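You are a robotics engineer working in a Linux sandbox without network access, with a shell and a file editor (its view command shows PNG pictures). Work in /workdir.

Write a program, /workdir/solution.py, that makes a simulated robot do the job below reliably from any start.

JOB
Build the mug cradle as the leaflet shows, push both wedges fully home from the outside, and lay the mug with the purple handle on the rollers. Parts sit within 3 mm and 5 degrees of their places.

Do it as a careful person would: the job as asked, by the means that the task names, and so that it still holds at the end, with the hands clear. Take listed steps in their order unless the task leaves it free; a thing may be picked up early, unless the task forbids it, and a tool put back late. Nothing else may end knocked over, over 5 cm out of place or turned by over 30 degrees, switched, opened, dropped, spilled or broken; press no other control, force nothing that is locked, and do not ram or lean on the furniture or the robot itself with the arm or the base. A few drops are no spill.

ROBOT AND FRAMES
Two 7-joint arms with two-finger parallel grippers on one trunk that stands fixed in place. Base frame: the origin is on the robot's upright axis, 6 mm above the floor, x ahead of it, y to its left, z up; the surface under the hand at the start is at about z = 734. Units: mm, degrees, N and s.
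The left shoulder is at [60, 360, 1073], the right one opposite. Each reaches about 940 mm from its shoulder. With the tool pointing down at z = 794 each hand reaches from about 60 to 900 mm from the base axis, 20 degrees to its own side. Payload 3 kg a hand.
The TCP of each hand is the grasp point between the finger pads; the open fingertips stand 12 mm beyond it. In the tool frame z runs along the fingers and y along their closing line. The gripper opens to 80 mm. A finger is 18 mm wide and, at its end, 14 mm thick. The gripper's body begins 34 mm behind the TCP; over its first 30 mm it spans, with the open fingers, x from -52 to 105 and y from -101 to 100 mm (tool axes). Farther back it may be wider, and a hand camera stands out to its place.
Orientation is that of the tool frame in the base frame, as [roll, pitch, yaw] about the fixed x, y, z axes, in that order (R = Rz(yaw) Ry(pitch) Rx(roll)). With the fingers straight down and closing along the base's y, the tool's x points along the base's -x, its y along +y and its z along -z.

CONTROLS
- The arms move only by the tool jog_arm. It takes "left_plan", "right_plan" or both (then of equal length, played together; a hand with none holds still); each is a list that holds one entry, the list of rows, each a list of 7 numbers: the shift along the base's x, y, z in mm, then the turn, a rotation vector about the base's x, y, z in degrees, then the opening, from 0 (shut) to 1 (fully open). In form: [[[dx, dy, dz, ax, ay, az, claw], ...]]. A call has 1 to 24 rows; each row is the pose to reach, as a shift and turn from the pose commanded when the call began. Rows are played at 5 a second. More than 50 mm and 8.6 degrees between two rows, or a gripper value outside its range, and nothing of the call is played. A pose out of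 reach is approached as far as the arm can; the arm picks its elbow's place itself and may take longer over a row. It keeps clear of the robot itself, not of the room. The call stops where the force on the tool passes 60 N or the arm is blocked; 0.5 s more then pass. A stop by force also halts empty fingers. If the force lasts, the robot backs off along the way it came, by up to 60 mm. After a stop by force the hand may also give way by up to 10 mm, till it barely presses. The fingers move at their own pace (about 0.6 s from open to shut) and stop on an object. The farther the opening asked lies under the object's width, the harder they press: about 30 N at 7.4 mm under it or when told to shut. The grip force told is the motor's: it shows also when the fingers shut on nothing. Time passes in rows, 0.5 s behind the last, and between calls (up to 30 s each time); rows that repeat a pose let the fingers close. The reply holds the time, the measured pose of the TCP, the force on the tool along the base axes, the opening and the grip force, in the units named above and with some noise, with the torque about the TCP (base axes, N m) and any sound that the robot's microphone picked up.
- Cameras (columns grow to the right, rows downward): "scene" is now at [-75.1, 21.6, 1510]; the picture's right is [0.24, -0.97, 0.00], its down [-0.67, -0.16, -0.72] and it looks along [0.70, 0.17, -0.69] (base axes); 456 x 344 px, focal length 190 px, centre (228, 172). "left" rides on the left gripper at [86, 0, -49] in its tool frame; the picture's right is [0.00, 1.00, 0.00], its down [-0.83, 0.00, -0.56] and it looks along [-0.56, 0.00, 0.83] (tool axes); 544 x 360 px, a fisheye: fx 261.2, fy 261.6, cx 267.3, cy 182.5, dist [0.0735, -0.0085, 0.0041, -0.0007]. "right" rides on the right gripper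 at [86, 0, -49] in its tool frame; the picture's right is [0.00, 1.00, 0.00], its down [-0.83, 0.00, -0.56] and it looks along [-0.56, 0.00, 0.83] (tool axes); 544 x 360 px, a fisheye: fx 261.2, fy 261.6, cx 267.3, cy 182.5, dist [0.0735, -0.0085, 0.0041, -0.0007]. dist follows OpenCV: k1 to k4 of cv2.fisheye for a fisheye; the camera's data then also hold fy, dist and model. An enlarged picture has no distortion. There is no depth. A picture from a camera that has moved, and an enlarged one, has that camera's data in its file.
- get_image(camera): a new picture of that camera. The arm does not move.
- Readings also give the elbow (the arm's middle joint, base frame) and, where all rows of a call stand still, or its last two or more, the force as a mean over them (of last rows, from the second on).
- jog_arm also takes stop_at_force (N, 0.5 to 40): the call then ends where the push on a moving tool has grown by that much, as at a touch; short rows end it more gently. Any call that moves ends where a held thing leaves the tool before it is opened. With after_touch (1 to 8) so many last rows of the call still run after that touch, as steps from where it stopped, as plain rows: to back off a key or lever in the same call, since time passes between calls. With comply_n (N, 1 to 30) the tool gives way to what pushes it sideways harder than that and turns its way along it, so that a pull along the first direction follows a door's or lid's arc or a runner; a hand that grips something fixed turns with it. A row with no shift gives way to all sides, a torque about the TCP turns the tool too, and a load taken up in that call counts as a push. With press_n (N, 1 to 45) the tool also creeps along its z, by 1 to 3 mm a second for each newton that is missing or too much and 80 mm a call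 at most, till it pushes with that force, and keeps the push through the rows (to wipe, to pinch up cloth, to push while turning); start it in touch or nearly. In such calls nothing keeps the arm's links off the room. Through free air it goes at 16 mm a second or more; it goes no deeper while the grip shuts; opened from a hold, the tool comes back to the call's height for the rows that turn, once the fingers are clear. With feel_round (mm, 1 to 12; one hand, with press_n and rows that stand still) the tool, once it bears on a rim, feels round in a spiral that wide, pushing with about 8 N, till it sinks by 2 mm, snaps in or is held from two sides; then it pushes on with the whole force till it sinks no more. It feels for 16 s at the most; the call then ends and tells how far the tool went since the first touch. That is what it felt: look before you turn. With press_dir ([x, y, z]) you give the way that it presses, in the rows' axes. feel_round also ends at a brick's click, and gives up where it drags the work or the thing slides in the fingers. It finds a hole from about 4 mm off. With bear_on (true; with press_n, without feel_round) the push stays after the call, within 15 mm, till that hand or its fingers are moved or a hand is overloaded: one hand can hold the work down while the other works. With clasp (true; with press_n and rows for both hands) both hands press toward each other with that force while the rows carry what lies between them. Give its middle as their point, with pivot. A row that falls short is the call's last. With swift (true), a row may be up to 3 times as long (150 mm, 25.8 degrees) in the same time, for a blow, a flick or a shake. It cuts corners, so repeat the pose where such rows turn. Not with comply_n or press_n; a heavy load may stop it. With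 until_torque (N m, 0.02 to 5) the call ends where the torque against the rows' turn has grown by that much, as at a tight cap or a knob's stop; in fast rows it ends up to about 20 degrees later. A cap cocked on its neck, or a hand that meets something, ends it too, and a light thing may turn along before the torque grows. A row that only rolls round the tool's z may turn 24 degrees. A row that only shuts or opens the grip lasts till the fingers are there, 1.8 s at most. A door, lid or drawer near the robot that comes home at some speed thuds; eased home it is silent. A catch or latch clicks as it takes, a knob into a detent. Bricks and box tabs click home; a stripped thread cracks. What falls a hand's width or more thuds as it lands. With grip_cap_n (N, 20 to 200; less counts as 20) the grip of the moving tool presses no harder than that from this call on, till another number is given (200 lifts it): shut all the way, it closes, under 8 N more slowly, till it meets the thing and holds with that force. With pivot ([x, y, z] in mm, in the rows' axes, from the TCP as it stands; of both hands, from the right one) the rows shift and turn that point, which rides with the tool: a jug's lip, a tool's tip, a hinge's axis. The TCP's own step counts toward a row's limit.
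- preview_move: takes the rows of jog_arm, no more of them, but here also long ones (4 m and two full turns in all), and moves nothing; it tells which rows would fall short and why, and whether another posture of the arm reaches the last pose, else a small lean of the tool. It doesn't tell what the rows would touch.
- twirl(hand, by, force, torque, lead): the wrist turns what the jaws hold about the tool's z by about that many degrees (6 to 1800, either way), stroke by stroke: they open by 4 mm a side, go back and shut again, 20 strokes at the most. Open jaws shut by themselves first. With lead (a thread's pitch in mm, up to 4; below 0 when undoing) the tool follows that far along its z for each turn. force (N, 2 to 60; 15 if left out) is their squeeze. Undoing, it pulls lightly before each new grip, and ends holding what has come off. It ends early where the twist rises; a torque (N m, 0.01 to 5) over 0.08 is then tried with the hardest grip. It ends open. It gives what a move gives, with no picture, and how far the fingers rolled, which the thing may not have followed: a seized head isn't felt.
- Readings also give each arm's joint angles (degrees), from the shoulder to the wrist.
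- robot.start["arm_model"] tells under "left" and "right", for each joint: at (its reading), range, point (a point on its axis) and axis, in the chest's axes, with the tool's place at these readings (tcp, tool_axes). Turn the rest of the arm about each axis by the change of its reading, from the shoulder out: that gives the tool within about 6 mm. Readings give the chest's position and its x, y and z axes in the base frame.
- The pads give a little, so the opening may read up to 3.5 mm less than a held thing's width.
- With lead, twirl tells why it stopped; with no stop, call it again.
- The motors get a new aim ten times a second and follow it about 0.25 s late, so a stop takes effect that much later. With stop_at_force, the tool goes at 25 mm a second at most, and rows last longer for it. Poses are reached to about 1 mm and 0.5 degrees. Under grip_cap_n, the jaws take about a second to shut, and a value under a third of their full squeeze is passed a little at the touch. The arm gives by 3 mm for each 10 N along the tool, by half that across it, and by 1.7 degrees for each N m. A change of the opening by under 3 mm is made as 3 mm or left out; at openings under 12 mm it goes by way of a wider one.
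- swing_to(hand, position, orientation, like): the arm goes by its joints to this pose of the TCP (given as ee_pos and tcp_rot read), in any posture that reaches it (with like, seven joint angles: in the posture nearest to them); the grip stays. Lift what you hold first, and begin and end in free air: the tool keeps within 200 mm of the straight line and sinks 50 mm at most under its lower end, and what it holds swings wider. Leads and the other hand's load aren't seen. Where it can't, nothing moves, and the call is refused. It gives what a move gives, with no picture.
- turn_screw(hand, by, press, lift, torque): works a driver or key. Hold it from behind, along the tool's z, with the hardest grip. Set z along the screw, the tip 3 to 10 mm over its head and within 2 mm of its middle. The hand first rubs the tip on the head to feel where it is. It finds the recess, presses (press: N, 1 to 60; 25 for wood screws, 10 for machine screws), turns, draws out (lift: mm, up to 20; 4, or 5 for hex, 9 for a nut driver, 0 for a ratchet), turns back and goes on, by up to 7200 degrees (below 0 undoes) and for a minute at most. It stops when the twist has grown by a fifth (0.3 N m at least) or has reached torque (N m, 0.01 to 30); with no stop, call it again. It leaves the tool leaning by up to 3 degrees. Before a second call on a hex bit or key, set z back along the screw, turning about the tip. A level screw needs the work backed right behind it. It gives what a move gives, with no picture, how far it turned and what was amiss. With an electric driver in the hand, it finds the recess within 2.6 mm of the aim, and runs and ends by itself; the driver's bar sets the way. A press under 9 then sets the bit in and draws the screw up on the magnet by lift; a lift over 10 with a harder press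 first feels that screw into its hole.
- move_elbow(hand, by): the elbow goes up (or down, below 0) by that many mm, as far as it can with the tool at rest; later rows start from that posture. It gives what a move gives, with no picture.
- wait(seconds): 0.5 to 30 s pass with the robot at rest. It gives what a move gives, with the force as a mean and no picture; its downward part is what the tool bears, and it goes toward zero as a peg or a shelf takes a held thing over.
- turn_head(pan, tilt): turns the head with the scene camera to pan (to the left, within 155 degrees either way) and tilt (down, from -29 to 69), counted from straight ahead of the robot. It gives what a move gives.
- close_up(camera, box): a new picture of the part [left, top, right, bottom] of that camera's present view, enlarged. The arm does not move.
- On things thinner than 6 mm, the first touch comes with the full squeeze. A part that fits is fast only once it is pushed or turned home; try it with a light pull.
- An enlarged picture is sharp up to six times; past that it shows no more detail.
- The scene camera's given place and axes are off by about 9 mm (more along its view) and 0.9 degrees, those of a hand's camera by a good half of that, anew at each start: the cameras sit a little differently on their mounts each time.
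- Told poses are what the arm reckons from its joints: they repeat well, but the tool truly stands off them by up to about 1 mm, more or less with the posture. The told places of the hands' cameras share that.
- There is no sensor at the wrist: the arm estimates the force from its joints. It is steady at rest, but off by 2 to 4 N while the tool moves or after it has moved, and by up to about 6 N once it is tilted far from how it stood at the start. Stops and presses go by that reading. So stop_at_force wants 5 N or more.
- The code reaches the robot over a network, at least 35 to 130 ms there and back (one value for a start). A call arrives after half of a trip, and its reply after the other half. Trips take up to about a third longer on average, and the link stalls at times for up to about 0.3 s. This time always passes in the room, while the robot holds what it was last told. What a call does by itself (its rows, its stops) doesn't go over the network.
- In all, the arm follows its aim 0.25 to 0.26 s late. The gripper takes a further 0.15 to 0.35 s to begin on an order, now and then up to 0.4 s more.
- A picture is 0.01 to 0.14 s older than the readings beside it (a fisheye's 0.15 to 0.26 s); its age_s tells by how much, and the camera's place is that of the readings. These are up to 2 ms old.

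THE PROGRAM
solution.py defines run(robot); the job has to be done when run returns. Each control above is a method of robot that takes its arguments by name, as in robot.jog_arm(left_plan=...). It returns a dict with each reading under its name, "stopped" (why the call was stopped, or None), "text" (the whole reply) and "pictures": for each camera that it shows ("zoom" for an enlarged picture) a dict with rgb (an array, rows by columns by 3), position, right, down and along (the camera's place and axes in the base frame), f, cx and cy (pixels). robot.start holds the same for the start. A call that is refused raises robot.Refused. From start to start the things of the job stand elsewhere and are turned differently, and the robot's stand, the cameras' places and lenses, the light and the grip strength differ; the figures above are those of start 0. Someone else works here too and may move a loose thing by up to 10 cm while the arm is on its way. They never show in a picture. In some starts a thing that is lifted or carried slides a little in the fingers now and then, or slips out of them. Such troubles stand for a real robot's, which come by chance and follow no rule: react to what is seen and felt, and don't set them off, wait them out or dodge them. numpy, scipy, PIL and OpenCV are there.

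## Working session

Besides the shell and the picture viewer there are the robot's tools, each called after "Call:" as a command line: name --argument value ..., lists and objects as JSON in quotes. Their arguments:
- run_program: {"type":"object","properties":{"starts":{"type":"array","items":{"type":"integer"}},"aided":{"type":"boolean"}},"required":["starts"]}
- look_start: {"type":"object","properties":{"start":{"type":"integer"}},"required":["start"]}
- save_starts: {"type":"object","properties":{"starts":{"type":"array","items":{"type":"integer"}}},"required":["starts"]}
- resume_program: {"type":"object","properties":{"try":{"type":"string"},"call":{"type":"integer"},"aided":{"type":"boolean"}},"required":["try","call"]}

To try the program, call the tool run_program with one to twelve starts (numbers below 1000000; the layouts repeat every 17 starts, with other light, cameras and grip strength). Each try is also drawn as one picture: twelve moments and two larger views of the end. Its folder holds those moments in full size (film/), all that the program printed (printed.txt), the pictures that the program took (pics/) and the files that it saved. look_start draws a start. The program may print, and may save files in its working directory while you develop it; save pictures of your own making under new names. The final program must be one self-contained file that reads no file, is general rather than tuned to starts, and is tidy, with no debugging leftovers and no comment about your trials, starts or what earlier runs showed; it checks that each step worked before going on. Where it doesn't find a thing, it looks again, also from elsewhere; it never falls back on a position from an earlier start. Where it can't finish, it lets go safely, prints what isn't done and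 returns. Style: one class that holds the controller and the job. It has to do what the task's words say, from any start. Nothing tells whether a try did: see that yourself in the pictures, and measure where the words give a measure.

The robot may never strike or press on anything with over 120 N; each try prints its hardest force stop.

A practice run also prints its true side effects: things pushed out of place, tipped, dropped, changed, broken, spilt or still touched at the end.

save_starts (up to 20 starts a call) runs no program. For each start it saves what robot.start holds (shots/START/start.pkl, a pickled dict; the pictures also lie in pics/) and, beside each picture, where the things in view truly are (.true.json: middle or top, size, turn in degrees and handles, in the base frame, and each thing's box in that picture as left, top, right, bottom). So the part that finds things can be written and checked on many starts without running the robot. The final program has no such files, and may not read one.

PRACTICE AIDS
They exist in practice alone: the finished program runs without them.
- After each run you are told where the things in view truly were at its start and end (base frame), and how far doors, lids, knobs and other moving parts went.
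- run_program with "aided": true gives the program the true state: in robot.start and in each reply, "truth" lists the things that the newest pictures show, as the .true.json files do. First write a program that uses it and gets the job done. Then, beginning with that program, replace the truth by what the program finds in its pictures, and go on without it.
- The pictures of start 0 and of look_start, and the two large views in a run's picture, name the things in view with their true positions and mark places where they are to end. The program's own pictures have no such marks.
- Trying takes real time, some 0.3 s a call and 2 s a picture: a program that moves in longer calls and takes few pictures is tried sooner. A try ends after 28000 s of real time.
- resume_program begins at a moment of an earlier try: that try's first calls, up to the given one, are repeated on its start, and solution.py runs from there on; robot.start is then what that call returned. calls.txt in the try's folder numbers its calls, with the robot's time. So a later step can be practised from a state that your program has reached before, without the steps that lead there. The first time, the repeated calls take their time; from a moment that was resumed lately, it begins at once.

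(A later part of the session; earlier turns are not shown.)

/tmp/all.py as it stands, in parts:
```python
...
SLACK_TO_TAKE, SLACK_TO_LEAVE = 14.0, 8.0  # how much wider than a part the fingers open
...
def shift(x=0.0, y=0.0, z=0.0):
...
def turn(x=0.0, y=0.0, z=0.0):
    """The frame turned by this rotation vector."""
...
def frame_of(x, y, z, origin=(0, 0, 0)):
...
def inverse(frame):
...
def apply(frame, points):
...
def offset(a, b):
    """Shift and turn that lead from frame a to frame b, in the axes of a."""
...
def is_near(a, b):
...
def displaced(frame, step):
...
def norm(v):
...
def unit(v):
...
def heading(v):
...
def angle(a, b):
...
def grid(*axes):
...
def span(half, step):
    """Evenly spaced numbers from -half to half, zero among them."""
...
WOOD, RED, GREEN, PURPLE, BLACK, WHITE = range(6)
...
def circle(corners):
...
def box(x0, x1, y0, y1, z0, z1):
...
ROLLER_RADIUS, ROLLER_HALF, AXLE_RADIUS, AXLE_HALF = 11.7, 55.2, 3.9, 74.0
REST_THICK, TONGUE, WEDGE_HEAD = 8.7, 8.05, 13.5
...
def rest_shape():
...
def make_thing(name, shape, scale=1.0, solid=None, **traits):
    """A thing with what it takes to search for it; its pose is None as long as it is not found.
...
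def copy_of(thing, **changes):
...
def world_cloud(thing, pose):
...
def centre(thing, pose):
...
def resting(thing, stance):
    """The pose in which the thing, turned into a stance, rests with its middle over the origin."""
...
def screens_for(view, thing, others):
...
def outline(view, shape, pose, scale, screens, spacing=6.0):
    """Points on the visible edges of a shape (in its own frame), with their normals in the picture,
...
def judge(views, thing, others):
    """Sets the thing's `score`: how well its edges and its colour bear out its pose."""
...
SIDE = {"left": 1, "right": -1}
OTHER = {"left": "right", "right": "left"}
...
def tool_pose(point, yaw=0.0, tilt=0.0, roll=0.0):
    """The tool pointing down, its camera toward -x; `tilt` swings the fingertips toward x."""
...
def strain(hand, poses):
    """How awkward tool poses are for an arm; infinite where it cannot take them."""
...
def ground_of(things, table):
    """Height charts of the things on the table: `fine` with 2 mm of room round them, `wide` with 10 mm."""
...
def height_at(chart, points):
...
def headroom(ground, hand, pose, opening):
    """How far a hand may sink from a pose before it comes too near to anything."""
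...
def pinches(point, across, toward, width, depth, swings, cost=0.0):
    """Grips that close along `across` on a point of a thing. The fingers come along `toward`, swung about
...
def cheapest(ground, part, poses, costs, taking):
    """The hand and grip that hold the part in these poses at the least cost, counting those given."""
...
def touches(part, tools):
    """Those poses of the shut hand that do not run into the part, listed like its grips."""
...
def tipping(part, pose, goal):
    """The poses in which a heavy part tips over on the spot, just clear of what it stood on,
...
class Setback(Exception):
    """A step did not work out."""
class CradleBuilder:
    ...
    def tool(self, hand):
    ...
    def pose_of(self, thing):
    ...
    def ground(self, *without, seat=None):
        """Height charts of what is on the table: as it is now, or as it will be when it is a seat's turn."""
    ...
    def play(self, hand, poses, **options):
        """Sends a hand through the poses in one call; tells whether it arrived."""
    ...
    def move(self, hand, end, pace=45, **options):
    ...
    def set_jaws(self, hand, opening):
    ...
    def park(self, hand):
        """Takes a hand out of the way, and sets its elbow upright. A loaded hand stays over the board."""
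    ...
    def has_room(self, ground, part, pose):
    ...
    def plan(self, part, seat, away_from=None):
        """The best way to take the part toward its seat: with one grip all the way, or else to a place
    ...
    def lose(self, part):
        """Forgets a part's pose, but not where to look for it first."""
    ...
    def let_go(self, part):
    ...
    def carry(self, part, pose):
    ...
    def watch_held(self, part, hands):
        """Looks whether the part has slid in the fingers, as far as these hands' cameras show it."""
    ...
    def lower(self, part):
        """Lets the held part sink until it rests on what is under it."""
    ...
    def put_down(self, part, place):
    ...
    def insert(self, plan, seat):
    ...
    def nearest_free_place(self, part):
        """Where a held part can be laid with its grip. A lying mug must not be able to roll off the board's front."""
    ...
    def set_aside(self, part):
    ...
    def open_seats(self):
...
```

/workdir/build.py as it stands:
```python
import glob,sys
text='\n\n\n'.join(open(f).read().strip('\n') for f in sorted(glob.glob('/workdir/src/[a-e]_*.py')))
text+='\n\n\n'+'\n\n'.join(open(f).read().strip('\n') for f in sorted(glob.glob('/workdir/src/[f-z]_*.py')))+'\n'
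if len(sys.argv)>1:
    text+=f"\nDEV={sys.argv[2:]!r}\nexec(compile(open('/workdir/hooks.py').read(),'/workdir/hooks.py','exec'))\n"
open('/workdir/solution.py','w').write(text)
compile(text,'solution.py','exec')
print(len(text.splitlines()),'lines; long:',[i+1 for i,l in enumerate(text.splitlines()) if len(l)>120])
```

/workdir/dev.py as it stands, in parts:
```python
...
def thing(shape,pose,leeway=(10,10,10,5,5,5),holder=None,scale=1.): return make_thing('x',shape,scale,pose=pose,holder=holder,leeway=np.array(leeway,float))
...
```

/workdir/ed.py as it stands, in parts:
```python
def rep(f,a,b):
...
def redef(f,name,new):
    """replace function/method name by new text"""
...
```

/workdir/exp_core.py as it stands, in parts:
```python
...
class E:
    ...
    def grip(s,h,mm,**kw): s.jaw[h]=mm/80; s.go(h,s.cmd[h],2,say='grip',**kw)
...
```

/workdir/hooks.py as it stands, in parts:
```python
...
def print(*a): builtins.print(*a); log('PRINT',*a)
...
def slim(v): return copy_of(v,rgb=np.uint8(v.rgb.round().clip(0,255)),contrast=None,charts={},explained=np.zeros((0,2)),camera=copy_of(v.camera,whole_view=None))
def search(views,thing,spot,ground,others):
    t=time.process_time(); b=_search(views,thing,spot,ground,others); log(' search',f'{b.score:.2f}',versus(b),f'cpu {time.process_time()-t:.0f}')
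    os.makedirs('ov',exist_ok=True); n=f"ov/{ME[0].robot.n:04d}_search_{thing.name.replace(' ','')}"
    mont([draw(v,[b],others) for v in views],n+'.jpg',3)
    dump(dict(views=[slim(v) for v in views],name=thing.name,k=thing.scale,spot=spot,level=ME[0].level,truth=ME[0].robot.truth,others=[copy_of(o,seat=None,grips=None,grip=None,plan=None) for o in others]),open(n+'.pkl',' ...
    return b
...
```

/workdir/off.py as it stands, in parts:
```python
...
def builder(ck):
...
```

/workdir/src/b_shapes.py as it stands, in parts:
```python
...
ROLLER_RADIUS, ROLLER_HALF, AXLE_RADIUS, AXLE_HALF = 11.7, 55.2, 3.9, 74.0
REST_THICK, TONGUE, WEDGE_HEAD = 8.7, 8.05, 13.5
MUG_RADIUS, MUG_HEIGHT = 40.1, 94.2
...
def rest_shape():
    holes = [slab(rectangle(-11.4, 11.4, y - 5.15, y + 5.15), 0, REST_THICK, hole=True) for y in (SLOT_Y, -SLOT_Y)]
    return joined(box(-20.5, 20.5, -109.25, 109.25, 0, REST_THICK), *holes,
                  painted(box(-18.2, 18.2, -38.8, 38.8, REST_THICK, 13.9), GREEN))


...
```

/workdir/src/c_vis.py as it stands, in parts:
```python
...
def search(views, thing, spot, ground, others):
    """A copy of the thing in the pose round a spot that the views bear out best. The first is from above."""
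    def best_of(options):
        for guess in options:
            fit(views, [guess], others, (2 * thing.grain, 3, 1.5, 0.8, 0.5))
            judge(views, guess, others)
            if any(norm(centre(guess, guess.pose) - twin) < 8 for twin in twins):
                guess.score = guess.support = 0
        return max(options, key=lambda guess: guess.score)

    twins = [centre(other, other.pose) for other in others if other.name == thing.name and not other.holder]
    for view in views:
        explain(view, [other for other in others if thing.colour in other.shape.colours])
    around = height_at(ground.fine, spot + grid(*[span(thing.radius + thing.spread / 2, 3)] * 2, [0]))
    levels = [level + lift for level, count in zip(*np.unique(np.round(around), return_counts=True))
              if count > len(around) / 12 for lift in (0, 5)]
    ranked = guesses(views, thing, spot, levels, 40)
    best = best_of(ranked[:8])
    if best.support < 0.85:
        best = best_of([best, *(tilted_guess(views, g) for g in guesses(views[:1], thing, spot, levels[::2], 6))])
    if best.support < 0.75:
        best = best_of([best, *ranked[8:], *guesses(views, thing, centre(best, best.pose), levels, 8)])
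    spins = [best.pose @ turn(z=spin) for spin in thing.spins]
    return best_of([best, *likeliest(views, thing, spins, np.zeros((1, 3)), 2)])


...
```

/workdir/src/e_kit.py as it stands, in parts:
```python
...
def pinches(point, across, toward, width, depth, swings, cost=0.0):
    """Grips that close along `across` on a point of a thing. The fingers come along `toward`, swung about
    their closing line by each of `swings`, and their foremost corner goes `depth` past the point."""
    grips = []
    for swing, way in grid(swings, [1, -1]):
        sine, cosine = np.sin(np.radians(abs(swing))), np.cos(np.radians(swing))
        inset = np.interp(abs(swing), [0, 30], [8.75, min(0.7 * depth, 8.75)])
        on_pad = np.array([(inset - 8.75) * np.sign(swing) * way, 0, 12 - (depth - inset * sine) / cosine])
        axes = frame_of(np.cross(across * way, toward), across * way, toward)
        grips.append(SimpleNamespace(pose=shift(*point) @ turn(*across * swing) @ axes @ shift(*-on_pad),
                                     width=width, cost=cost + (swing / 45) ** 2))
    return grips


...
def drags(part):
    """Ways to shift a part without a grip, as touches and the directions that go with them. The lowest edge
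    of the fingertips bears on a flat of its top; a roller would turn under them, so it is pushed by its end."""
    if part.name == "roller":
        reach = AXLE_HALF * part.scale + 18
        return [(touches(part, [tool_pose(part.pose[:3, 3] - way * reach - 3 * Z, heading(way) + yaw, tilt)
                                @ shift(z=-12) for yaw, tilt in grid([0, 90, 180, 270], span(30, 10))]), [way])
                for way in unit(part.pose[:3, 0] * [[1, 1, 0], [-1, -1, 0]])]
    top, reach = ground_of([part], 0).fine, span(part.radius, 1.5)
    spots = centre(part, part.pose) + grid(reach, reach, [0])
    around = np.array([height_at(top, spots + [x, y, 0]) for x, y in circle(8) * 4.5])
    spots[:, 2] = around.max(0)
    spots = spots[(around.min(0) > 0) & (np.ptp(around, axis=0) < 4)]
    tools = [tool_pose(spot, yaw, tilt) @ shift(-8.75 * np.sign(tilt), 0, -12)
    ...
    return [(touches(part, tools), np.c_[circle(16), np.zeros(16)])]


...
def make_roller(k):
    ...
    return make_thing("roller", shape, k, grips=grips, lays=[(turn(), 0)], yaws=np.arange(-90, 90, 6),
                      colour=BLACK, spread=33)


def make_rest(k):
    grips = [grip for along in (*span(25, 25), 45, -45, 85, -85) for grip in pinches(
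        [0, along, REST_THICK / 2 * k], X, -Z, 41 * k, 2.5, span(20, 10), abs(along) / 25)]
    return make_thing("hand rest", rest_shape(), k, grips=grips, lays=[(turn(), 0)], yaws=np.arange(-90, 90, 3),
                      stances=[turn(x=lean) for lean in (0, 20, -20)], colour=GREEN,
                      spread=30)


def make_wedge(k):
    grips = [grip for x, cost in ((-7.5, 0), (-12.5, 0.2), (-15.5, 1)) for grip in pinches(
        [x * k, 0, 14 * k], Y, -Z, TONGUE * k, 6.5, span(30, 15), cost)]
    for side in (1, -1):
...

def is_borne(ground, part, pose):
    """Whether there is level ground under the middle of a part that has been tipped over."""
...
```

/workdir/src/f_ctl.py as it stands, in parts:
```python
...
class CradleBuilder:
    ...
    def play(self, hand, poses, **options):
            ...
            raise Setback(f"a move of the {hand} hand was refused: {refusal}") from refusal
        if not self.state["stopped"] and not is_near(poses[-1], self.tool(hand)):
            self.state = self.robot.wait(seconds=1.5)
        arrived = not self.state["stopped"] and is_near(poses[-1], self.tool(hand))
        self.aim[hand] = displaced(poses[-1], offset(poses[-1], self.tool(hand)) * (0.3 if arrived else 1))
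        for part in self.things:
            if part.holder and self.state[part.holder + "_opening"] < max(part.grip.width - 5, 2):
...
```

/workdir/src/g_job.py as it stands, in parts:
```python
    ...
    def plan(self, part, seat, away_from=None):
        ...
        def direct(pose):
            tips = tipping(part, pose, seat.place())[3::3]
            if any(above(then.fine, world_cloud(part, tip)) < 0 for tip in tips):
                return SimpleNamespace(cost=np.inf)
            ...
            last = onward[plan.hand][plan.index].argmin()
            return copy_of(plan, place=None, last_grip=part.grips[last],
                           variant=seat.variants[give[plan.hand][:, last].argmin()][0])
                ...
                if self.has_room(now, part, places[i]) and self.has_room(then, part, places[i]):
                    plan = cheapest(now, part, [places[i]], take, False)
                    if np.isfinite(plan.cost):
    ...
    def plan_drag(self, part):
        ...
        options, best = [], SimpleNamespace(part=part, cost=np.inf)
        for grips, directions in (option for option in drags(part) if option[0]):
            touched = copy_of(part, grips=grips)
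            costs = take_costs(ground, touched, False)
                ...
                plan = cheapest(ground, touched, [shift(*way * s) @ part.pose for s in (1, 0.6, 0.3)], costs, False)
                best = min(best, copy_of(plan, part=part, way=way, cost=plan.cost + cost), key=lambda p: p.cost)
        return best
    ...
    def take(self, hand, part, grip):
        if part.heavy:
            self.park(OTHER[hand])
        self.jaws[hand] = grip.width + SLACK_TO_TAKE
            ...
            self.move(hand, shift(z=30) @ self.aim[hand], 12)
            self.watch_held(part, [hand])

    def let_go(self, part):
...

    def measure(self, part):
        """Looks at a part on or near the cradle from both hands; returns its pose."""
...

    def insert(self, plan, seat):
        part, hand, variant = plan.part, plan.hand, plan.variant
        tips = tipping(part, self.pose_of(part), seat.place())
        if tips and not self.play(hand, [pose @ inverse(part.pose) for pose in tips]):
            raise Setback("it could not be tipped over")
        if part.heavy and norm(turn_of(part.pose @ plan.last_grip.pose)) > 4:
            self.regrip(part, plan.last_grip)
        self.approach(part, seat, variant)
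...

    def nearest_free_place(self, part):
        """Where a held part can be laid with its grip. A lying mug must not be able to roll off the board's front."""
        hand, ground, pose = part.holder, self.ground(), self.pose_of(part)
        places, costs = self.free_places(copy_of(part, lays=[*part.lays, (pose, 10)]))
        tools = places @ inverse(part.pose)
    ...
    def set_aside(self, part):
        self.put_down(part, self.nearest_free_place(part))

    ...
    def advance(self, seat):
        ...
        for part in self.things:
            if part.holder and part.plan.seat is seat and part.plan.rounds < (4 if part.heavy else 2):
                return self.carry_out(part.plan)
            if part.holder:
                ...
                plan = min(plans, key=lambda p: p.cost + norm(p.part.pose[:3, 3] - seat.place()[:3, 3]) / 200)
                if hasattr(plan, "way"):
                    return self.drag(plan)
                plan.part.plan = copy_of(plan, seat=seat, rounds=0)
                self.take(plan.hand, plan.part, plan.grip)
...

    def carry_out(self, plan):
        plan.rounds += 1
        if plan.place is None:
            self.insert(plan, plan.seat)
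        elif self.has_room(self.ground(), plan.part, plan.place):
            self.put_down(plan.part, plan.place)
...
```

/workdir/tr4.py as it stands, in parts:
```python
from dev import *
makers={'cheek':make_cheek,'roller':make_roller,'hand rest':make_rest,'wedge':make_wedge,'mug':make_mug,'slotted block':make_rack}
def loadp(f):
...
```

View /tmp/m.png

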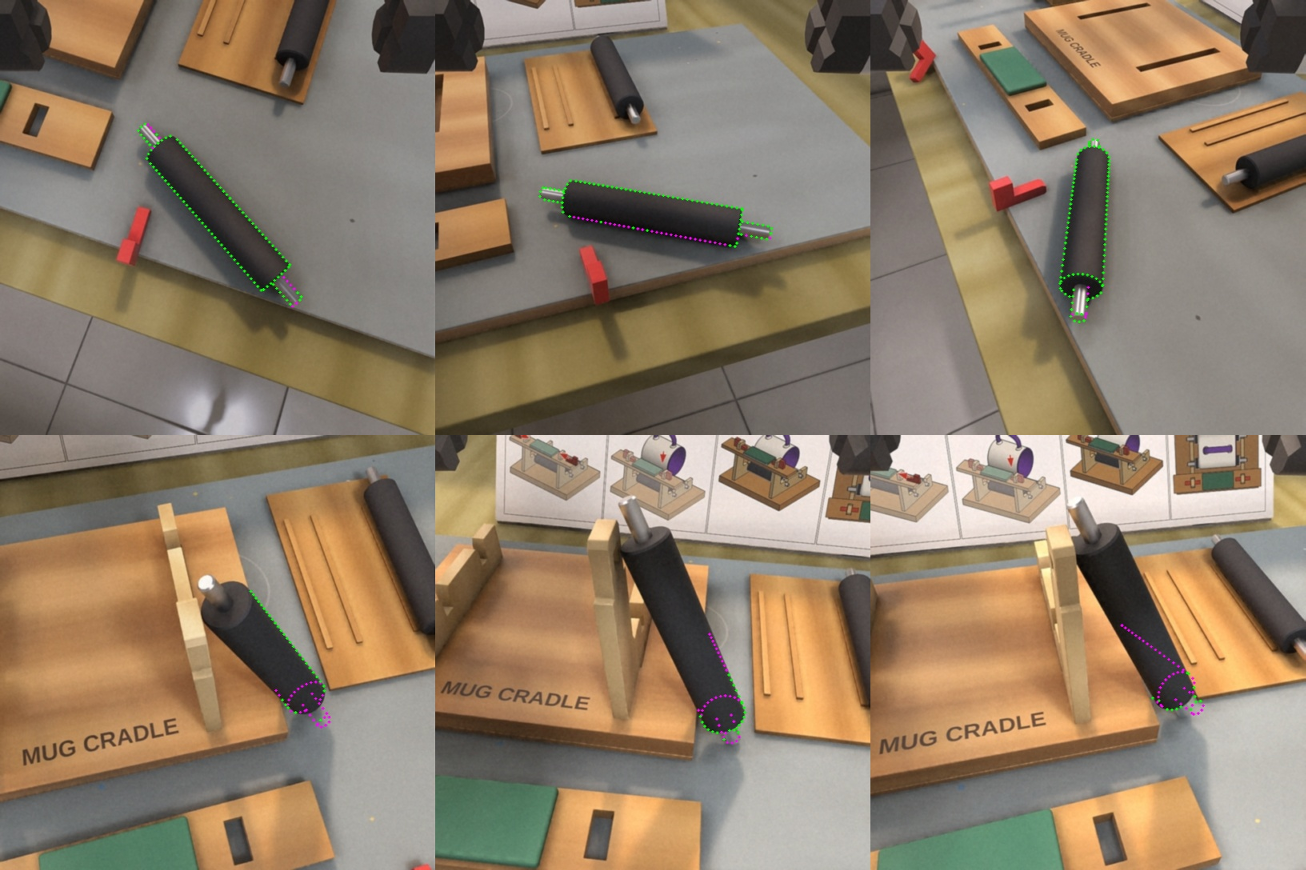

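```bash
cd /workdir && python3 - <<'E'
from ed import *
# search: mostly hidden guesses count less
rep('c','''            judge(views, guess, others)
            if any(''','''            judge(views, guess, others)
            guess.score *= min(1, 2 * share_in_sight(views, guess, others))
            if any(''')
rep('c','''def search(views,''','''def share_in_sight(views, thing, others):
    counts = [[len(outline(view, thing.shape, thing.pose, thing.scale, screens, 12.0)[0])
               for screens in (screens_for(view, thing, others), [])] for view in views]
    shown, whole = np.sum(counts, 0)
    return shown / max(whole, 1)


def search(views,''')
rep('c',"    if best.support < 0.85:\n","    if best.support < 0.85 or best.score < thing.least_score:\n")
rep('c',"    if best.support < 0.75:\n","    if best.support < 0.75 or best.score < thing.least_score:\n")
rep('e',"colour=BLACK, spread=33)","stances=[turn(y=pitch) for pitch in span(75, 12.5)], colour=BLACK, spread=39)")
redef('e','make_rest','''
def make_rest(k):
    grips = [grip for toward in (-Z, Z) for along in (*span(25, 25), 45, -45, 85, -85) for grip in pinches(
        [0, along, REST_THICK / 2 * k], X, toward, 41 * k, 2.5, span(20, 10), abs(along) / 25)]
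    for end in (1, -1):
        hinge = np.array([0, end * REST_HINGE, REST_THICK / 2]) * k
        grips += [copy_of(grip, end=end) for grip in pinches(hinge, X, Z, 41 * k, 7, [end * 40, end * 45], 1)]
    return make_thing("hand rest", rest_shape(), k, grips=grips, lays=[(turn(), 0), (turn(y=180), 0)],
                      stances=[turn(x=20), turn(x=-20), *(turn(y=roll) for roll in (0, 90, 180, 270))],
                      yaws=np.arange(-90, 90, 3), colour=GREEN, spread=66)
''')
rep('b',"REST_THICK, TONGUE, WEDGE_HEAD = 8.7, 8.05, 13.5","REST_THICK, REST_HALF, REST_HINGE, TONGUE, WEDGE_HEAD = 8.7, 109.25, 90.0, 8.05, 13.5")
rep('b',"box(-20.5, 20.5, -109.25, 109.25, 0, REST_THICK)","box(-20.5, 20.5, -REST_HALF, REST_HALF, 0, REST_THICK)")
rep('e',"width=width, cost=cost + (swing / 45) ** 2))","width=width, cost=cost + (swing / 45) ** 2, end=0))")
rep('e','''def is_borne(''','''def turning_over(part, pose, end):
    """The poses that turn the hand rest over, held at one end, as if it were fast in the fingers. It is swung up
    until its far end stands where the held one lay, then let down forward, turning between the pads like a hinge."""
    hinge = apply(pose, np.array([0, end * REST_HINGE, REST_THICK / 2]) * part.scale)
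    foot = np.r_[hinge[:2], world_cloud(part, pose)[:, 2].min()]
    forward, length = unit(-end * pose[:3, 1] * [1, 1, 0]), (REST_HINGE + REST_HALF) * part.scale
    level = frame_of(end * np.cross(forward, Z), -end * forward, -Z) @ shift(*-apply(inverse(pose), hinge))
    poses = []
    for swing in np.linspace(5, 180, 36):
        rise = np.interp(swing, [0, 90, 100, 140, 180], [22, 8, 0, 0, 10]) + length * np.sin(np.radians(swing))
        place = foot + rise * Z + forward * length * max(-np.cos(np.radians(swing)), 0)
        held = np.interp(swing, [0, 100, 120, 180], [0, 100, 100, 55])
        poses.append(shift(*place) @ turn(*np.cross(Z, forward) * held) @ level)
    return poses


def plan_turn(ground, part, pose):
    """The hand, the grip and the poses that turn the hand rest over where it lies upside down."""
    plans = []
    for end in (1, -1):
        costs = np.array([grip.cost if grip.end == end else np.inf for grip in part.grips])
        poses = turning_over(part, pose, end)
        plans.append(copy_of(cheapest(ground, part, [pose, *poses[3::4]], dict.fromkeys(SIDE, costs), True),
                             poses=poses))
    return min(plans, key=lambda plan: plan.cost)


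def is_borne(''')
redef('e','drags','''
def drags(ground, part):
    """Ways to shift a part without a grip: touches, the directions that go with them, and whether they press.
    The lowest edge of the fingertips presses on a flat of its top. A roller is drawn only lengthwise, and
    one that lies on something, which would come along, is pushed by its end instead."""
    directions = np.c_[circle(16), np.zeros(16)]
    if part.name == "roller":
        ends, reach = unit(part.pose[:3, 0] * [[1, 1, 0], [-1, -1, 0]]), AXLE_HALF * part.scale + 18
        directions = np.concatenate([apply(turn(z=yaw), ends) for yaw in span(12, 12)])
        if part.pose[2, 3] - height_at(ground.fine, part.pose[None, :3, 3])[0] > ROLLER_RADIUS * part.scale + 2.5:
            return [(touches(part, [tool_pose(part.pose[:3, 3] - way * reach - 3 * Z, heading(way) + yaw, tilt)
                                    @ shift(z=-12) for yaw, tilt in grid([0, 90, 180, 270], span(40, 10))]),
                     [way], False) for way in ends]
    top, reach = ground_of([part], 0).fine, span(part.radius, 1.5)
    spots = centre(part, part.pose) + grid(reach, reach, [0])
    around = np.array([height_at(top, spots + [x, y, 0]) for x, y in circle(8) * 4.5])
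    spots[:, 2] = around.max(0)
    unevenness = np.ptp(around, axis=0) + 100 * (around.min(0) == 0)
    spots = spots[unevenness < unevenness.min() + 1]
    tools = [tool_pose(spot, yaw, tilt) @ shift(-8.75 * np.sign(tilt), 0, -12)
             for spot, yaw, tilt in product(spots[::len(spots) // 12 + 1], range(0, 360, 10), span(55, 5))]
    return [(touches(part, tools), directions, True)]
''')
rep('g','''        for grips, directions in (option for option in drags(part) if option[0]):
            touched = copy_of(part, grips=grips)''','''        for grips, directions, presses in (option for option in drags(ground, part) if option[0]):
            touched = copy_of(part, grips=grips, presses=presses)''')
rep('g','''                best = min(best, copy_of(plan, part=part, way=way, cost=plan.cost + cost), key=lambda p: p.cost)''','''                plan = copy_of(plan, part=part, action=self.drag, way=way, presses=touched.presses)
                plan.cost += cost
                best = min(best, plan, key=lambda option: option.cost)''')
rep('g','''            if part.name == "roller":
                self.move(hand, touch, 4, stop_at_force=5)
            else:
                self.move(hand, shift(z=-7) @ touch, 3, stop_at_force=5)
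                self.move(hand, shift(z=-1.5) @ self.aim[hand])
''','''            self.move(hand, shift(z=-7 * plan.presses) @ touch, 3, stop_at_force=5)
            self.move(hand, shift(z=-1.5 * plan.presses) @ self.aim[hand])
''')
rep('g','''if hasattr(plan, "way"):''','''if plan.action == self.drag:''')
rep('g','''            tips = tipping(part, pose, seat.place())[3::3]
''','''            if part.name == "hand rest" and pose[2, 2] < 0:
                return copy_of(plan_turn(then, part, pose), action=self.turn_over)
            tips = tipping(part, pose, seat.place())[3::3]
''')
rep('g',"return copy_of(plan, place=None, last_grip","return copy_of(plan, action=self.insert, last_grip")
rep('g',"plan = cheapest(now, part, [places[i]], take, False)","plan = copy_of(cheapest(now, part, [places[i]], take, False), action=self.lay_down)")
redef('g','carry_out','''
    def carry_out(self, plan):
        plan.rounds -= 1
        plan.action(plan)
''')
rep('g',"part.plan.rounds < (4 if part.heavy else 2):","part.plan.rounds > 0:")
rep('g',"copy_of(plan, seat=seat, rounds=0)","copy_of(plan, seat=seat, rounds=4 if plan.part.heavy else 2)")
rep('g','''    def measure(self, part):''','''    def lay_down(self, plan):
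        if self.has_room(self.ground(), plan.part, plan.place):
            self.put_down(plan.part, plan.place)
        else:
            self.set_aside(plan.part)

    def turn_over(self, plan):
        part, plan.rounds = plan.part, 0
        tools = [pose @ inverse(part.pose) for pose in plan.poses]
        if not (self.move(plan.hand, tools[0]) and self.play(plan.hand, tools[1:19])
                and self.play(plan.hand, tools[19:])):
            self.watch_held(part, [plan.hand])
            raise Setback("it could not be turned over")
        self.let_go(part)
        self.lose(part)
        part.last_seen = centre(part, plan.place)

    def measure(self, part):''')
redef('g','regrip','''
    def regrip(self, part, grip, lay):
        """Lets the mug down, lying like `lay`, and swings the hand round its handle without leaving it."""
        hand, pose = part.holder, self.pose_of(part)
        if angle(pose[2, :3], lay[2, :3]) > 6 or not is_borne(self.ground(), part, pose):
            self.carry(part, shift(z=25) @ self.nearest_free_place(part, [(lay, 0)]))
        self.lower(part)
        pose = self.pose_of(part)
        self.set_jaws(hand, grip.width + SLACK_TO_LEAVE)
        self.move(hand, pose @ grip.pose, stop_at_force=15)
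        part.pose, part.grip = inverse(self.tool(hand)) @ pose, grip
        self.set_jaws(hand, 0)
''')
rep('g','''    def insert(self, plan, seat):
        part, hand, variant = plan.part, plan.hand, plan.variant''','''    def insert(self, plan):
        part, hand, seat, variant = plan.part, plan.hand, plan.seat, plan.variant''')
rep('g','''            raise Setback("it could not be tipped over")
''','''            self.watch_held(part, [hand])
''')
rep('g',"self.regrip(part, plan.last_grip)","self.regrip(part, plan.last_grip, seat.place())")
rep('g',"def nearest_free_place(self, part):","def nearest_free_place(self, part, lays):")
rep('g',"copy_of(part, lays=[*part.lays, (pose, 10)])","copy_of(part, lays=lays)")
rep('g',"self.put_down(part, self.nearest_free_place(part))","self.put_down(part, self.nearest_free_place(part, [*part.lays, (self.pose_of(part), 10)]))")
rep('g','''        if part.heavy:
            self.park(OTHER[hand])''','''        if part.heavy or grip.end:
            self.park(OTHER[hand])''')
rep('f','''        if not self.state["stopped"] and not is_near(poses[-1], self.tool(hand)):
            self.state = self.robot.wait(seconds=1.5)
        arrived = not self.state["stopped"] and is_near(poses[-1], self.tool(hand))
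        self.aim[hand] = displaced(poses[-1], offset(poses[-1], self.tool(hand)) * (0.3 if arrived else 1))
''','''        cut_short = bool(self.state["stopped"]) or "out of reach" in self.state["text"]
        if not self.state["stopped"] and not is_near(poses[-1], self.tool(hand)):
            self.state = self.robot.wait(seconds=1.5)
        arrived = not self.state["stopped"] and is_near(poses[-1], self.tool(hand))
        held_back = not cut_short and norm(self.state[hand + "_ft_force"]) > 10
        self.aim[hand] = displaced(poses[-1], offset(poses[-1], self.tool(hand))
                                   * (0 if held_back else 0.3 if arrived else 1))
''')
E
python3 lint.py; python3 build.py dev; cat > /tmp/d.py <<'E'
import sys; sys.path.insert(0,'/workdir')
from off import *
for ck,at,yaw in (('034_start201/ck271.pkl',(636,29),7),('034_start210/ck256.pkl',(692,104),3),('034_start210/ck256.pkl',(668,90),-23),('034_start210/ck256.pkl',(640,-200),80)):
    me=builder(ck); m=[t for t in me.things if t.name=='hand rest'][0]; seat=me.open_seats()[0]
    m.pose=shift(*at,me.level)@resting(m,turn(z=yaw)@turn(y=180)); t0=time.time()
    p=me.plan(m,seat); print(p.cost,np.isfinite(p.cost) and (p.hand,p.index,p.action.__name__,p.place[:3,3],(m.pose@p.grip.pose)[:3,2]),time.time()-t0)
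    if hasattr(p,'poses'):
        for P in p.poses[::5]: T=P@p.grip.pose; print('  ',T[:3,3],T[:3,2],strain(p.hand,T),round(headroom(me.ground(m),p.hand,T,41),1),round(world_cloud(m,P)[:,2].min()-me.level,1))
E
python3 /tmp/d.py;  (OMP_NUM_THREADS=1 python3 tr4.py runs/034_start201/ov/{0298,0346}_search_handrest.pkl runs/034_start210/ov/{0275,0307}_search_handrest.pkl > /tmp/b0.txt & OMP_NUM_THREADS=1 python3 tr4.py runs/034_start200/ov/{0191,0201,0213,0282}_search_roller.pkl runs/034_start203/ov/0221*.pkl > /tmp/b1.txt; wait); cat /tmp/b0.txt /tmp/b1.txt
```

```text
UNDEF side top
UNDEF a top
unused: ['__init__']
unused local carry_out {'self'}
1796 lines; long: []
inf False 0.15630006790161133
   [638.95   4.96 769.45] [ 0.05 -0.42  0.91] inf -325.5 22.1
   [636.53  24.67 801.36] [ 0.09 -0.76  0.64] inf -158.3 18.8
   [631.97  61.85 827.41] [ 0.12 -0.96  0.26] inf -77.6 16.1
   [626.11 109.52 841.98] [ 0.12 -0.98 -0.17] inf 47.3 14.0
   [627.49  98.31 832.77] [ 0.11 -0.86 -0.5 ] 2.7069143564130926 59.0 0.7
   [638.57   8.06 789.97] [ 0.11 -0.92 -0.38] inf -80.5 -41.2
   [649.54 -81.24 726.33] [ 0.12 -0.99 -0.07] inf -168.3 -98.8
   [ 656.13 -134.91  661.58] [ 0.12 -0.96  0.26] inf -278.8 -149.7
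27.46031569184214 ('left', np.int64(125), 'lay_down', array([628.12,  66.78, 756.13]), array([ 0.,  0., -1.])) 0.1296405792236328
24.0563922346796 ('right', np.int64(84), 'lay_down', array([628.55,  26.79, 756.16]), array([ 0., -0., -1.])) 0.15113019943237305
24.264296987950114 ('right', np.int64(85), 'lay_down', array([628.12,  66.78, 756.13]), array([ 0.,  0., -1.])) 0.18817806243896484
034_start201/ov/0298_search_handrest 0.87 sup 0.98 [-0.3 -0.4  1.6] 4
034_start201/ov/0346_search_handrest 0.87 sup 0.98 [-0.4 -0.2  1.6] 4
034_start210/ov/0275_search_handrest 0.77 sup 0.84 [1.  0.  0.2] 16
034_start210/ov/0307_search_handrest 0.84 sup 0.95 [0.5 0.6 0.9] 4
034_start200/ov/0191_search_roller 0.85 sup 0.97 [ 0.8  0.8 -1.7] 3
034_start200/ov/0201_search_roller 0.77 sup 0.92 [ 0.7  0.4 -1.7] 3
034_start200/ov/0213_search_roller 0.79 sup 0.95 [ 0.6  0.9 -1.7] 3
034_start200/ov/0282_search_roller 0.82 sup 0.95 [ 0.4  0.5 -1.9] 3
034_start203/ov/0221_search_roller 0.75 sup 0.91 [ 0.5  0.2 -0.1] 12
```

```bash
cd /workdir && ls && wc -l src/*.py && cat src/e_kit.py
```

```text
__pycache__
ba0.py
bench.py
build.py
col.py
dev.py
dims.pkl
dims.py
dims2.py
drops.txt
ed.py
exp1.py
exp_core.py
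held.sh
hooks.py
lg.sh
lib0.py
lint.py
mont.py
off.py
old
ov.sh
pics
runs
shots
solution.py
src
start0
t1.py
t10.py
t11.py
t2.py
t3.py
t4.py
t5.py
t6.py
t7.py
t8.py
t9.py
tr.py
tr2.py
tr3.py
tr4.py
  169 src/a_geom.py
  114 src/b_shapes.py
  360 src/c_vis.py
  108 src/d_arm.py
  196 src/e_kit.py
  293 src/f_ctl.py
  551 src/g_job.py
 1791 total
# ---------------------------------------------------------------- the kit

def pinches(point, across, toward, width, depth, swings, cost=0.0):
    """Grips that close along `across` on a point of a thing. The fingers come along `toward`, swung about
    their closing line by each of `swings`, and their foremost corner goes `depth` past the point."""
    grips = []
    for swing, way in grid(swings, [1, -1]):
        sine, cosine = np.sin(np.radians(abs(swing))), np.cos(np.radians(swing))
        inset = np.interp(abs(swing), [0, 30], [8.75, min(0.7 * depth, 8.75)])
        on_pad = np.array([(inset - 8.75) * np.sign(swing) * way, 0, 12 - (depth - inset * sine) / cosine])
        axes = frame_of(np.cross(across * way, toward), across * way, toward)
        grips.append(SimpleNamespace(pose=shift(*point) @ turn(*across * swing) @ axes @ shift(*-on_pad),
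                                     width=width, cost=cost + (swing / 45) ** 2, end=0))
    return grips


def lowest_point(part, grip):
    """How low the open fingers go to take a part with a grip."""
    return finger_cloud(part.pose @ grip.pose, grip.width + SLACK_TO_TAKE)[:, 2].min()


def grip_costs(ground, hand, part, poses, costs, taking):
    """Adds to `costs` what it takes to hold the part in all these poses with each grip."""
    grips = np.array([grip.pose for grip in part.grips])
    tools = [pose @ grips for pose in poses]
    tools.append(tools[0] @ shift(z=-HOVER) if taking else shift(z=25) @ tools[0])
    costs = costs + strain(hand, np.array(tools)).mean(0)
    for i in np.flatnonzero(np.isfinite(costs)):
        opening = part.grips[i].width + (SLACK_TO_TAKE if taking else SLACK_TO_LEAVE)
        if any(headroom(ground, hand, tool[i], opening) < 0 for tool in tools):
            costs[i] = np.inf
    return costs


def cheapest(ground, part, poses, costs, taking):
    """The hand and grip that hold the part in these poses at the least cost, counting those given."""
    totals = {hand: grip_costs(ground, hand, part, poses, costs[hand], taking) for hand in costs}
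    hand = min(totals, key=lambda arm: totals[arm].min())
    index = totals[hand].argmin()
    return SimpleNamespace(part=part, hand=hand, index=index, grip=part.grips[index], place=poses[0],
                           cost=totals[hand][index])


def take_costs(ground, part, taking=True):
    own = np.array([grip.cost for grip in part.grips])
    return {hand: grip_costs(ground, hand, part, [part.pose], own, taking) for hand in SIDE}


def can_take(ground, part):
    return np.isfinite(list(take_costs(ground, part).values())).any()


def touches(part, tools):
    """Those poses of the shut hand that do not run into the part, listed like its grips."""
    top, middle = ground_of([part], 0).fine, centre(part, part.pose)
    return [SimpleNamespace(pose=inverse(part.pose) @ tool, width=-SLACK_TO_LEAVE,
                            cost=2 * norm(apply(tool, 12 * Z) - middle) / part.radius) for tool in tools
            if above(top, finger_cloud(tool, 0)) > -3 and above(top, apply(tool, HAND_CLOUD)) > 5]


def drags(ground, part):
    """Ways to shift a part without a grip: touches, the directions that go with them, and whether they press.
    The lowest edge of the fingertips presses on a flat of its top. A roller is drawn only lengthwise, and
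    one that lies on something, which would come along, is pushed by its end instead."""
    directions = np.c_[circle(16), np.zeros(16)]
    if part.name == "roller":
        ends, reach = unit(part.pose[:3, 0] * [[1, 1, 0], [-1, -1, 0]]), AXLE_HALF * part.scale + 18
        directions = np.concatenate([apply(turn(z=yaw), ends) for yaw in span(12, 12)])
        if part.pose[2, 3] - height_at(ground.fine, part.pose[None, :3, 3])[0] > ROLLER_RADIUS * part.scale + 2.5:
            return [(touches(part, [tool_pose(part.pose[:3, 3] - way * reach - 3 * Z, heading(way) + yaw, tilt)
                                    @ shift(z=-12) for yaw, tilt in grid([0, 90, 180, 270], span(40, 10))]),
                     [way], False) for way in ends]
    top, reach = ground_of([part], 0).fine, span(part.radius, 1.5)
    spots = centre(part, part.pose) + grid(reach, reach, [0])
    around = np.array([height_at(top, spots + [x, y, 0]) for x, y in circle(8) * 4.5])
    spots[:, 2] = around.max(0)
    unevenness = np.ptp(around, axis=0) + 100 * (around.min(0) == 0)
    spots = spots[unevenness < unevenness.min() + 1]
    tools = [tool_pose(spot, yaw, tilt) @ shift(-8.75 * np.sign(tilt), 0, -12)
             for spot, yaw, tilt in product(spots[::len(spots) // 12 + 1], range(0, 360, 10), span(55, 5))]
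    return [(touches(part, tools), directions, True)]


def make_base():
    return make_thing("base", base_shape(), yaws=span(42, 3), spread=48, grain=4.0,
                      leeway=np.array([20, 20, 20, 0.05, 0.05, 5]))


def make_rack(k):
    """The slotted block with both cheeks standing in it."""
    block, places = box(-58.5, 58.5, -48.75, 48.75, 0, 16), [(0.7, y, 17.9) for y in (29, -29)]
    cheeks = [placed(cheek_shape(), shift(*place)) for place in places]
    return make_thing("slotted block", joined(block, *cheeks), k, solid=block, places=np.array(places) * k,
                      yaws=span(40, 4), colour_height=35, spread=60, leeway=np.array([10, 10, 1, 0.3, 0.3, 5]))


def make_cheek(k):
    grips = [grip for swing in span(45, 15) for grip in pinches(
        [POST_X * k, 0, (87 + abs(swing) / 4.5) * k], Y, -Z, 2 * CHEEK_HALF * k, 13, [swing])]
    for side in (1, -1):
        grips += pinches([POST_X * k, 0, 58 * k], X, side * Y, 29.2 * k, 3, [-50, -40, -26, 0, 26, 40, 50], 2)
    return make_thing("cheek", cheek_shape(), k, grips=grips, spread=110, least_score=0.55,
                      stances=[turn(x=lean) for lean in (*span(90, 30), 11, -11)],
                      lays=[(turn(), 0), (turn(x=90), 1), (turn(x=-90), 1)])


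def make_roller(k):
    shape = joined(rod_shape(ROLLER_RADIUS, ROLLER_HALF), painted(rod_shape(AXLE_RADIUS, AXLE_HALF), WHITE))
    grips = [grip for along, roll in grid([*span(30, 10), 46, -46], span(12, 12)) for grip in pinches(
        [along, 0, 0], apply(turn(x=roll), Y), apply(turn(x=roll), -Z), 2 * ROLLER_RADIUS * k,
        5.5 - 0.12 * abs(roll), [*span(45, 15), 8, -8], (along / 30) ** 2 + abs(roll) / 6)]
    return make_thing("roller", shape, k, grips=grips, lays=[(turn(), 0)], yaws=np.arange(-90, 90, 6),
                      stances=[turn(y=pitch) for pitch in span(75, 12.5)], colour=BLACK, spread=39)


def make_rest(k):
    grips = [grip for toward in (-Z, Z) for along in (*span(25, 25), 45, -45, 85, -85) for grip in pinches(
        [0, along, REST_THICK / 2 * k], X, toward, 41 * k, 2.5, span(20, 10), abs(along) / 25)]
    for end in (1, -1):
        hinge = np.array([0, end * REST_HINGE, REST_THICK / 2]) * k
        grips += [copy_of(grip, end=end) for grip in pinches(hinge, X, Z, 41 * k, 7, [end * 40, end * 45], 1)]
    return make_thing("hand rest", rest_shape(), k, grips=grips, lays=[(turn(), 0), (turn(y=180), 0)],
                      stances=[turn(x=20), turn(x=-20), *(turn(y=roll) for roll in (0, 90, 180, 270))],
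                      yaws=np.arange(-90, 90, 3), colour=GREEN, spread=66)


def make_wedge(k):
    grips = [grip for x, cost in ((-7.5, 0), (-12.5, 0.2), (-15.5, 1)) for grip in pinches(
        [x * k, 0, 14 * k], Y, -Z, TONGUE * k, 6.5, span(30, 15), cost)]
    for side in (1, -1):
        grips += pinches([-6.75 * k, 0, 18.5 * k], X, side * Y, 13.5 * k, 2.6,
                         -side * np.array([0, 20, 26, 33, 40, 45, 50]), 1)
        grips += pinches([-6.75 * k, 2.5 * side, 15 * k], X, -Z, 13.5 * k, 4.5, span(30, 15), 1.5)
    leans = [turn(y=y) @ turn(x=x) for x in (0, 90, -90) for y in (0, 28, -28)]
    return make_thing("wedge", wedge_shape(), k, grips=grips, yaws=np.arange(0, 360, 15),
                      stances=leans + [turn(x=x) for x in (60, -60, 120, -120)] + [turn(y=-90), turn(y=150)],
                      lays=[(turn(x=lean), (lean / 10) ** 2) for lean in span(18, 6)], colour=RED,
                      colour_height=5, spread=12, grain=1.5, least_score=0.73,
                      leeway=np.array([10, 10, 10, 20, 20, 20.0]))


def make_mug(k):
    rim = [grip for out in circle(12)[2:-1] for grip in pinches(
        [*out * 38.2 * k, 84 * k], np.r_[out, 0], -Z, 5, 12, span(45, 15))]
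    handle = [grip for lean in span(24, 8) for grip in pinches(
        [76.5 * k, 0, 45 * k], apply(turn(z=lean), Y), apply(turn(z=lean), -X), 13 * k, 15,
        [20, 0, -20, -35, -45, -55], 0.5 + (lean / 16) ** 2)]
    closing = [0] * len(rim) + [grip.pose[1, 1] for grip in handle]
    return make_thing("mug", mug_shape(), k, grips=rim + handle, regrips=np.outer(closing, closing) > 0,
                      lays=[(turn(), 0)], yaws=np.arange(0, 360, 10), spins=np.arange(0, 360, 4),
                      stances=[turn(), *(turn(x=roll) @ turn(y=-90) for roll in span(115, 23))],
                      colour=PURPLE, colour_height=70, spread=54, heavy=True)


def tipping(part, pose, goal):
    """The poses in which a heavy part tips over on the spot, just clear of what it stood on,
    until the side is up that is up in the goal."""
    up = pose[:3, :3] @ goal[2, :3]
    if not part.heavy or angle(up, Z) < 30:
        return []
    spot = shift(*centre(part, pose)[:2], world_cloud(part, pose)[:, 2].min() + TIPPING_GAP)
    return [spot @ resting(part, turn(*unit(np.cross(up, Z)) * share * angle(up, Z)) @ pose)
            for share in np.linspace(0, 1, 19)]


def turning_over(part, pose, end):
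    """The poses that turn the hand rest over, held at one end, as if it were fast in the fingers. It is swung up
    until its far end stands where the held one lay, then let down forward, turning between the pads like a hinge."""
    hinge = apply(pose, np.array([0, end * REST_HINGE, REST_THICK / 2]) * part.scale)
    foot = np.r_[hinge[:2], world_cloud(part, pose)[:, 2].min()]
    forward, length = unit(-end * pose[:3, 1] * [1, 1, 0]), (REST_HINGE + REST_HALF) * part.scale
    level = frame_of(end * np.cross(forward, Z), -end * forward, -Z) @ shift(*-apply(inverse(pose), hinge))
    poses = []
    for swing in np.linspace(5, 180, 36):
        rise = np.interp(swing, [0, 90, 100, 140, 180], [22, 8, 0, 0, 10]) + length * np.sin(np.radians(swing))
        place = foot + rise * Z + forward * length * max(-np.cos(np.radians(swing)), 0)
        held = np.interp(swing, [0, 100, 120, 180], [0, 100, 100, 55])
        poses.append(shift(*place) @ turn(*np.cross(Z, forward) * held) @ level)
    return poses


def plan_turn(ground, part, pose):
    """The hand, the grip and the poses that turn the hand rest over where it lies upside down."""
    plans = []
    for end in (1, -1):
        costs = np.array([grip.cost if grip.end == end else np.inf for grip in part.grips])
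        poses = turning_over(part, pose, end)
        plans.append(copy_of(cheapest(ground, part, [pose, *poses[3::4]], dict.fromkeys(SIDE, costs), True),
                             poses=poses))
    return min(plans, key=lambda plan: plan.cost)


def is_borne(ground, part, pose):
    """Whether there is level ground under the middle of a part that has been tipped over."""
    under = height_at(ground.fine, centre(part, pose) + np.c_[circle(12) * 20, np.zeros(12)])
    return world_cloud(part, pose)[:, 2].min() - under.min() < TIPPING_GAP + 2
```

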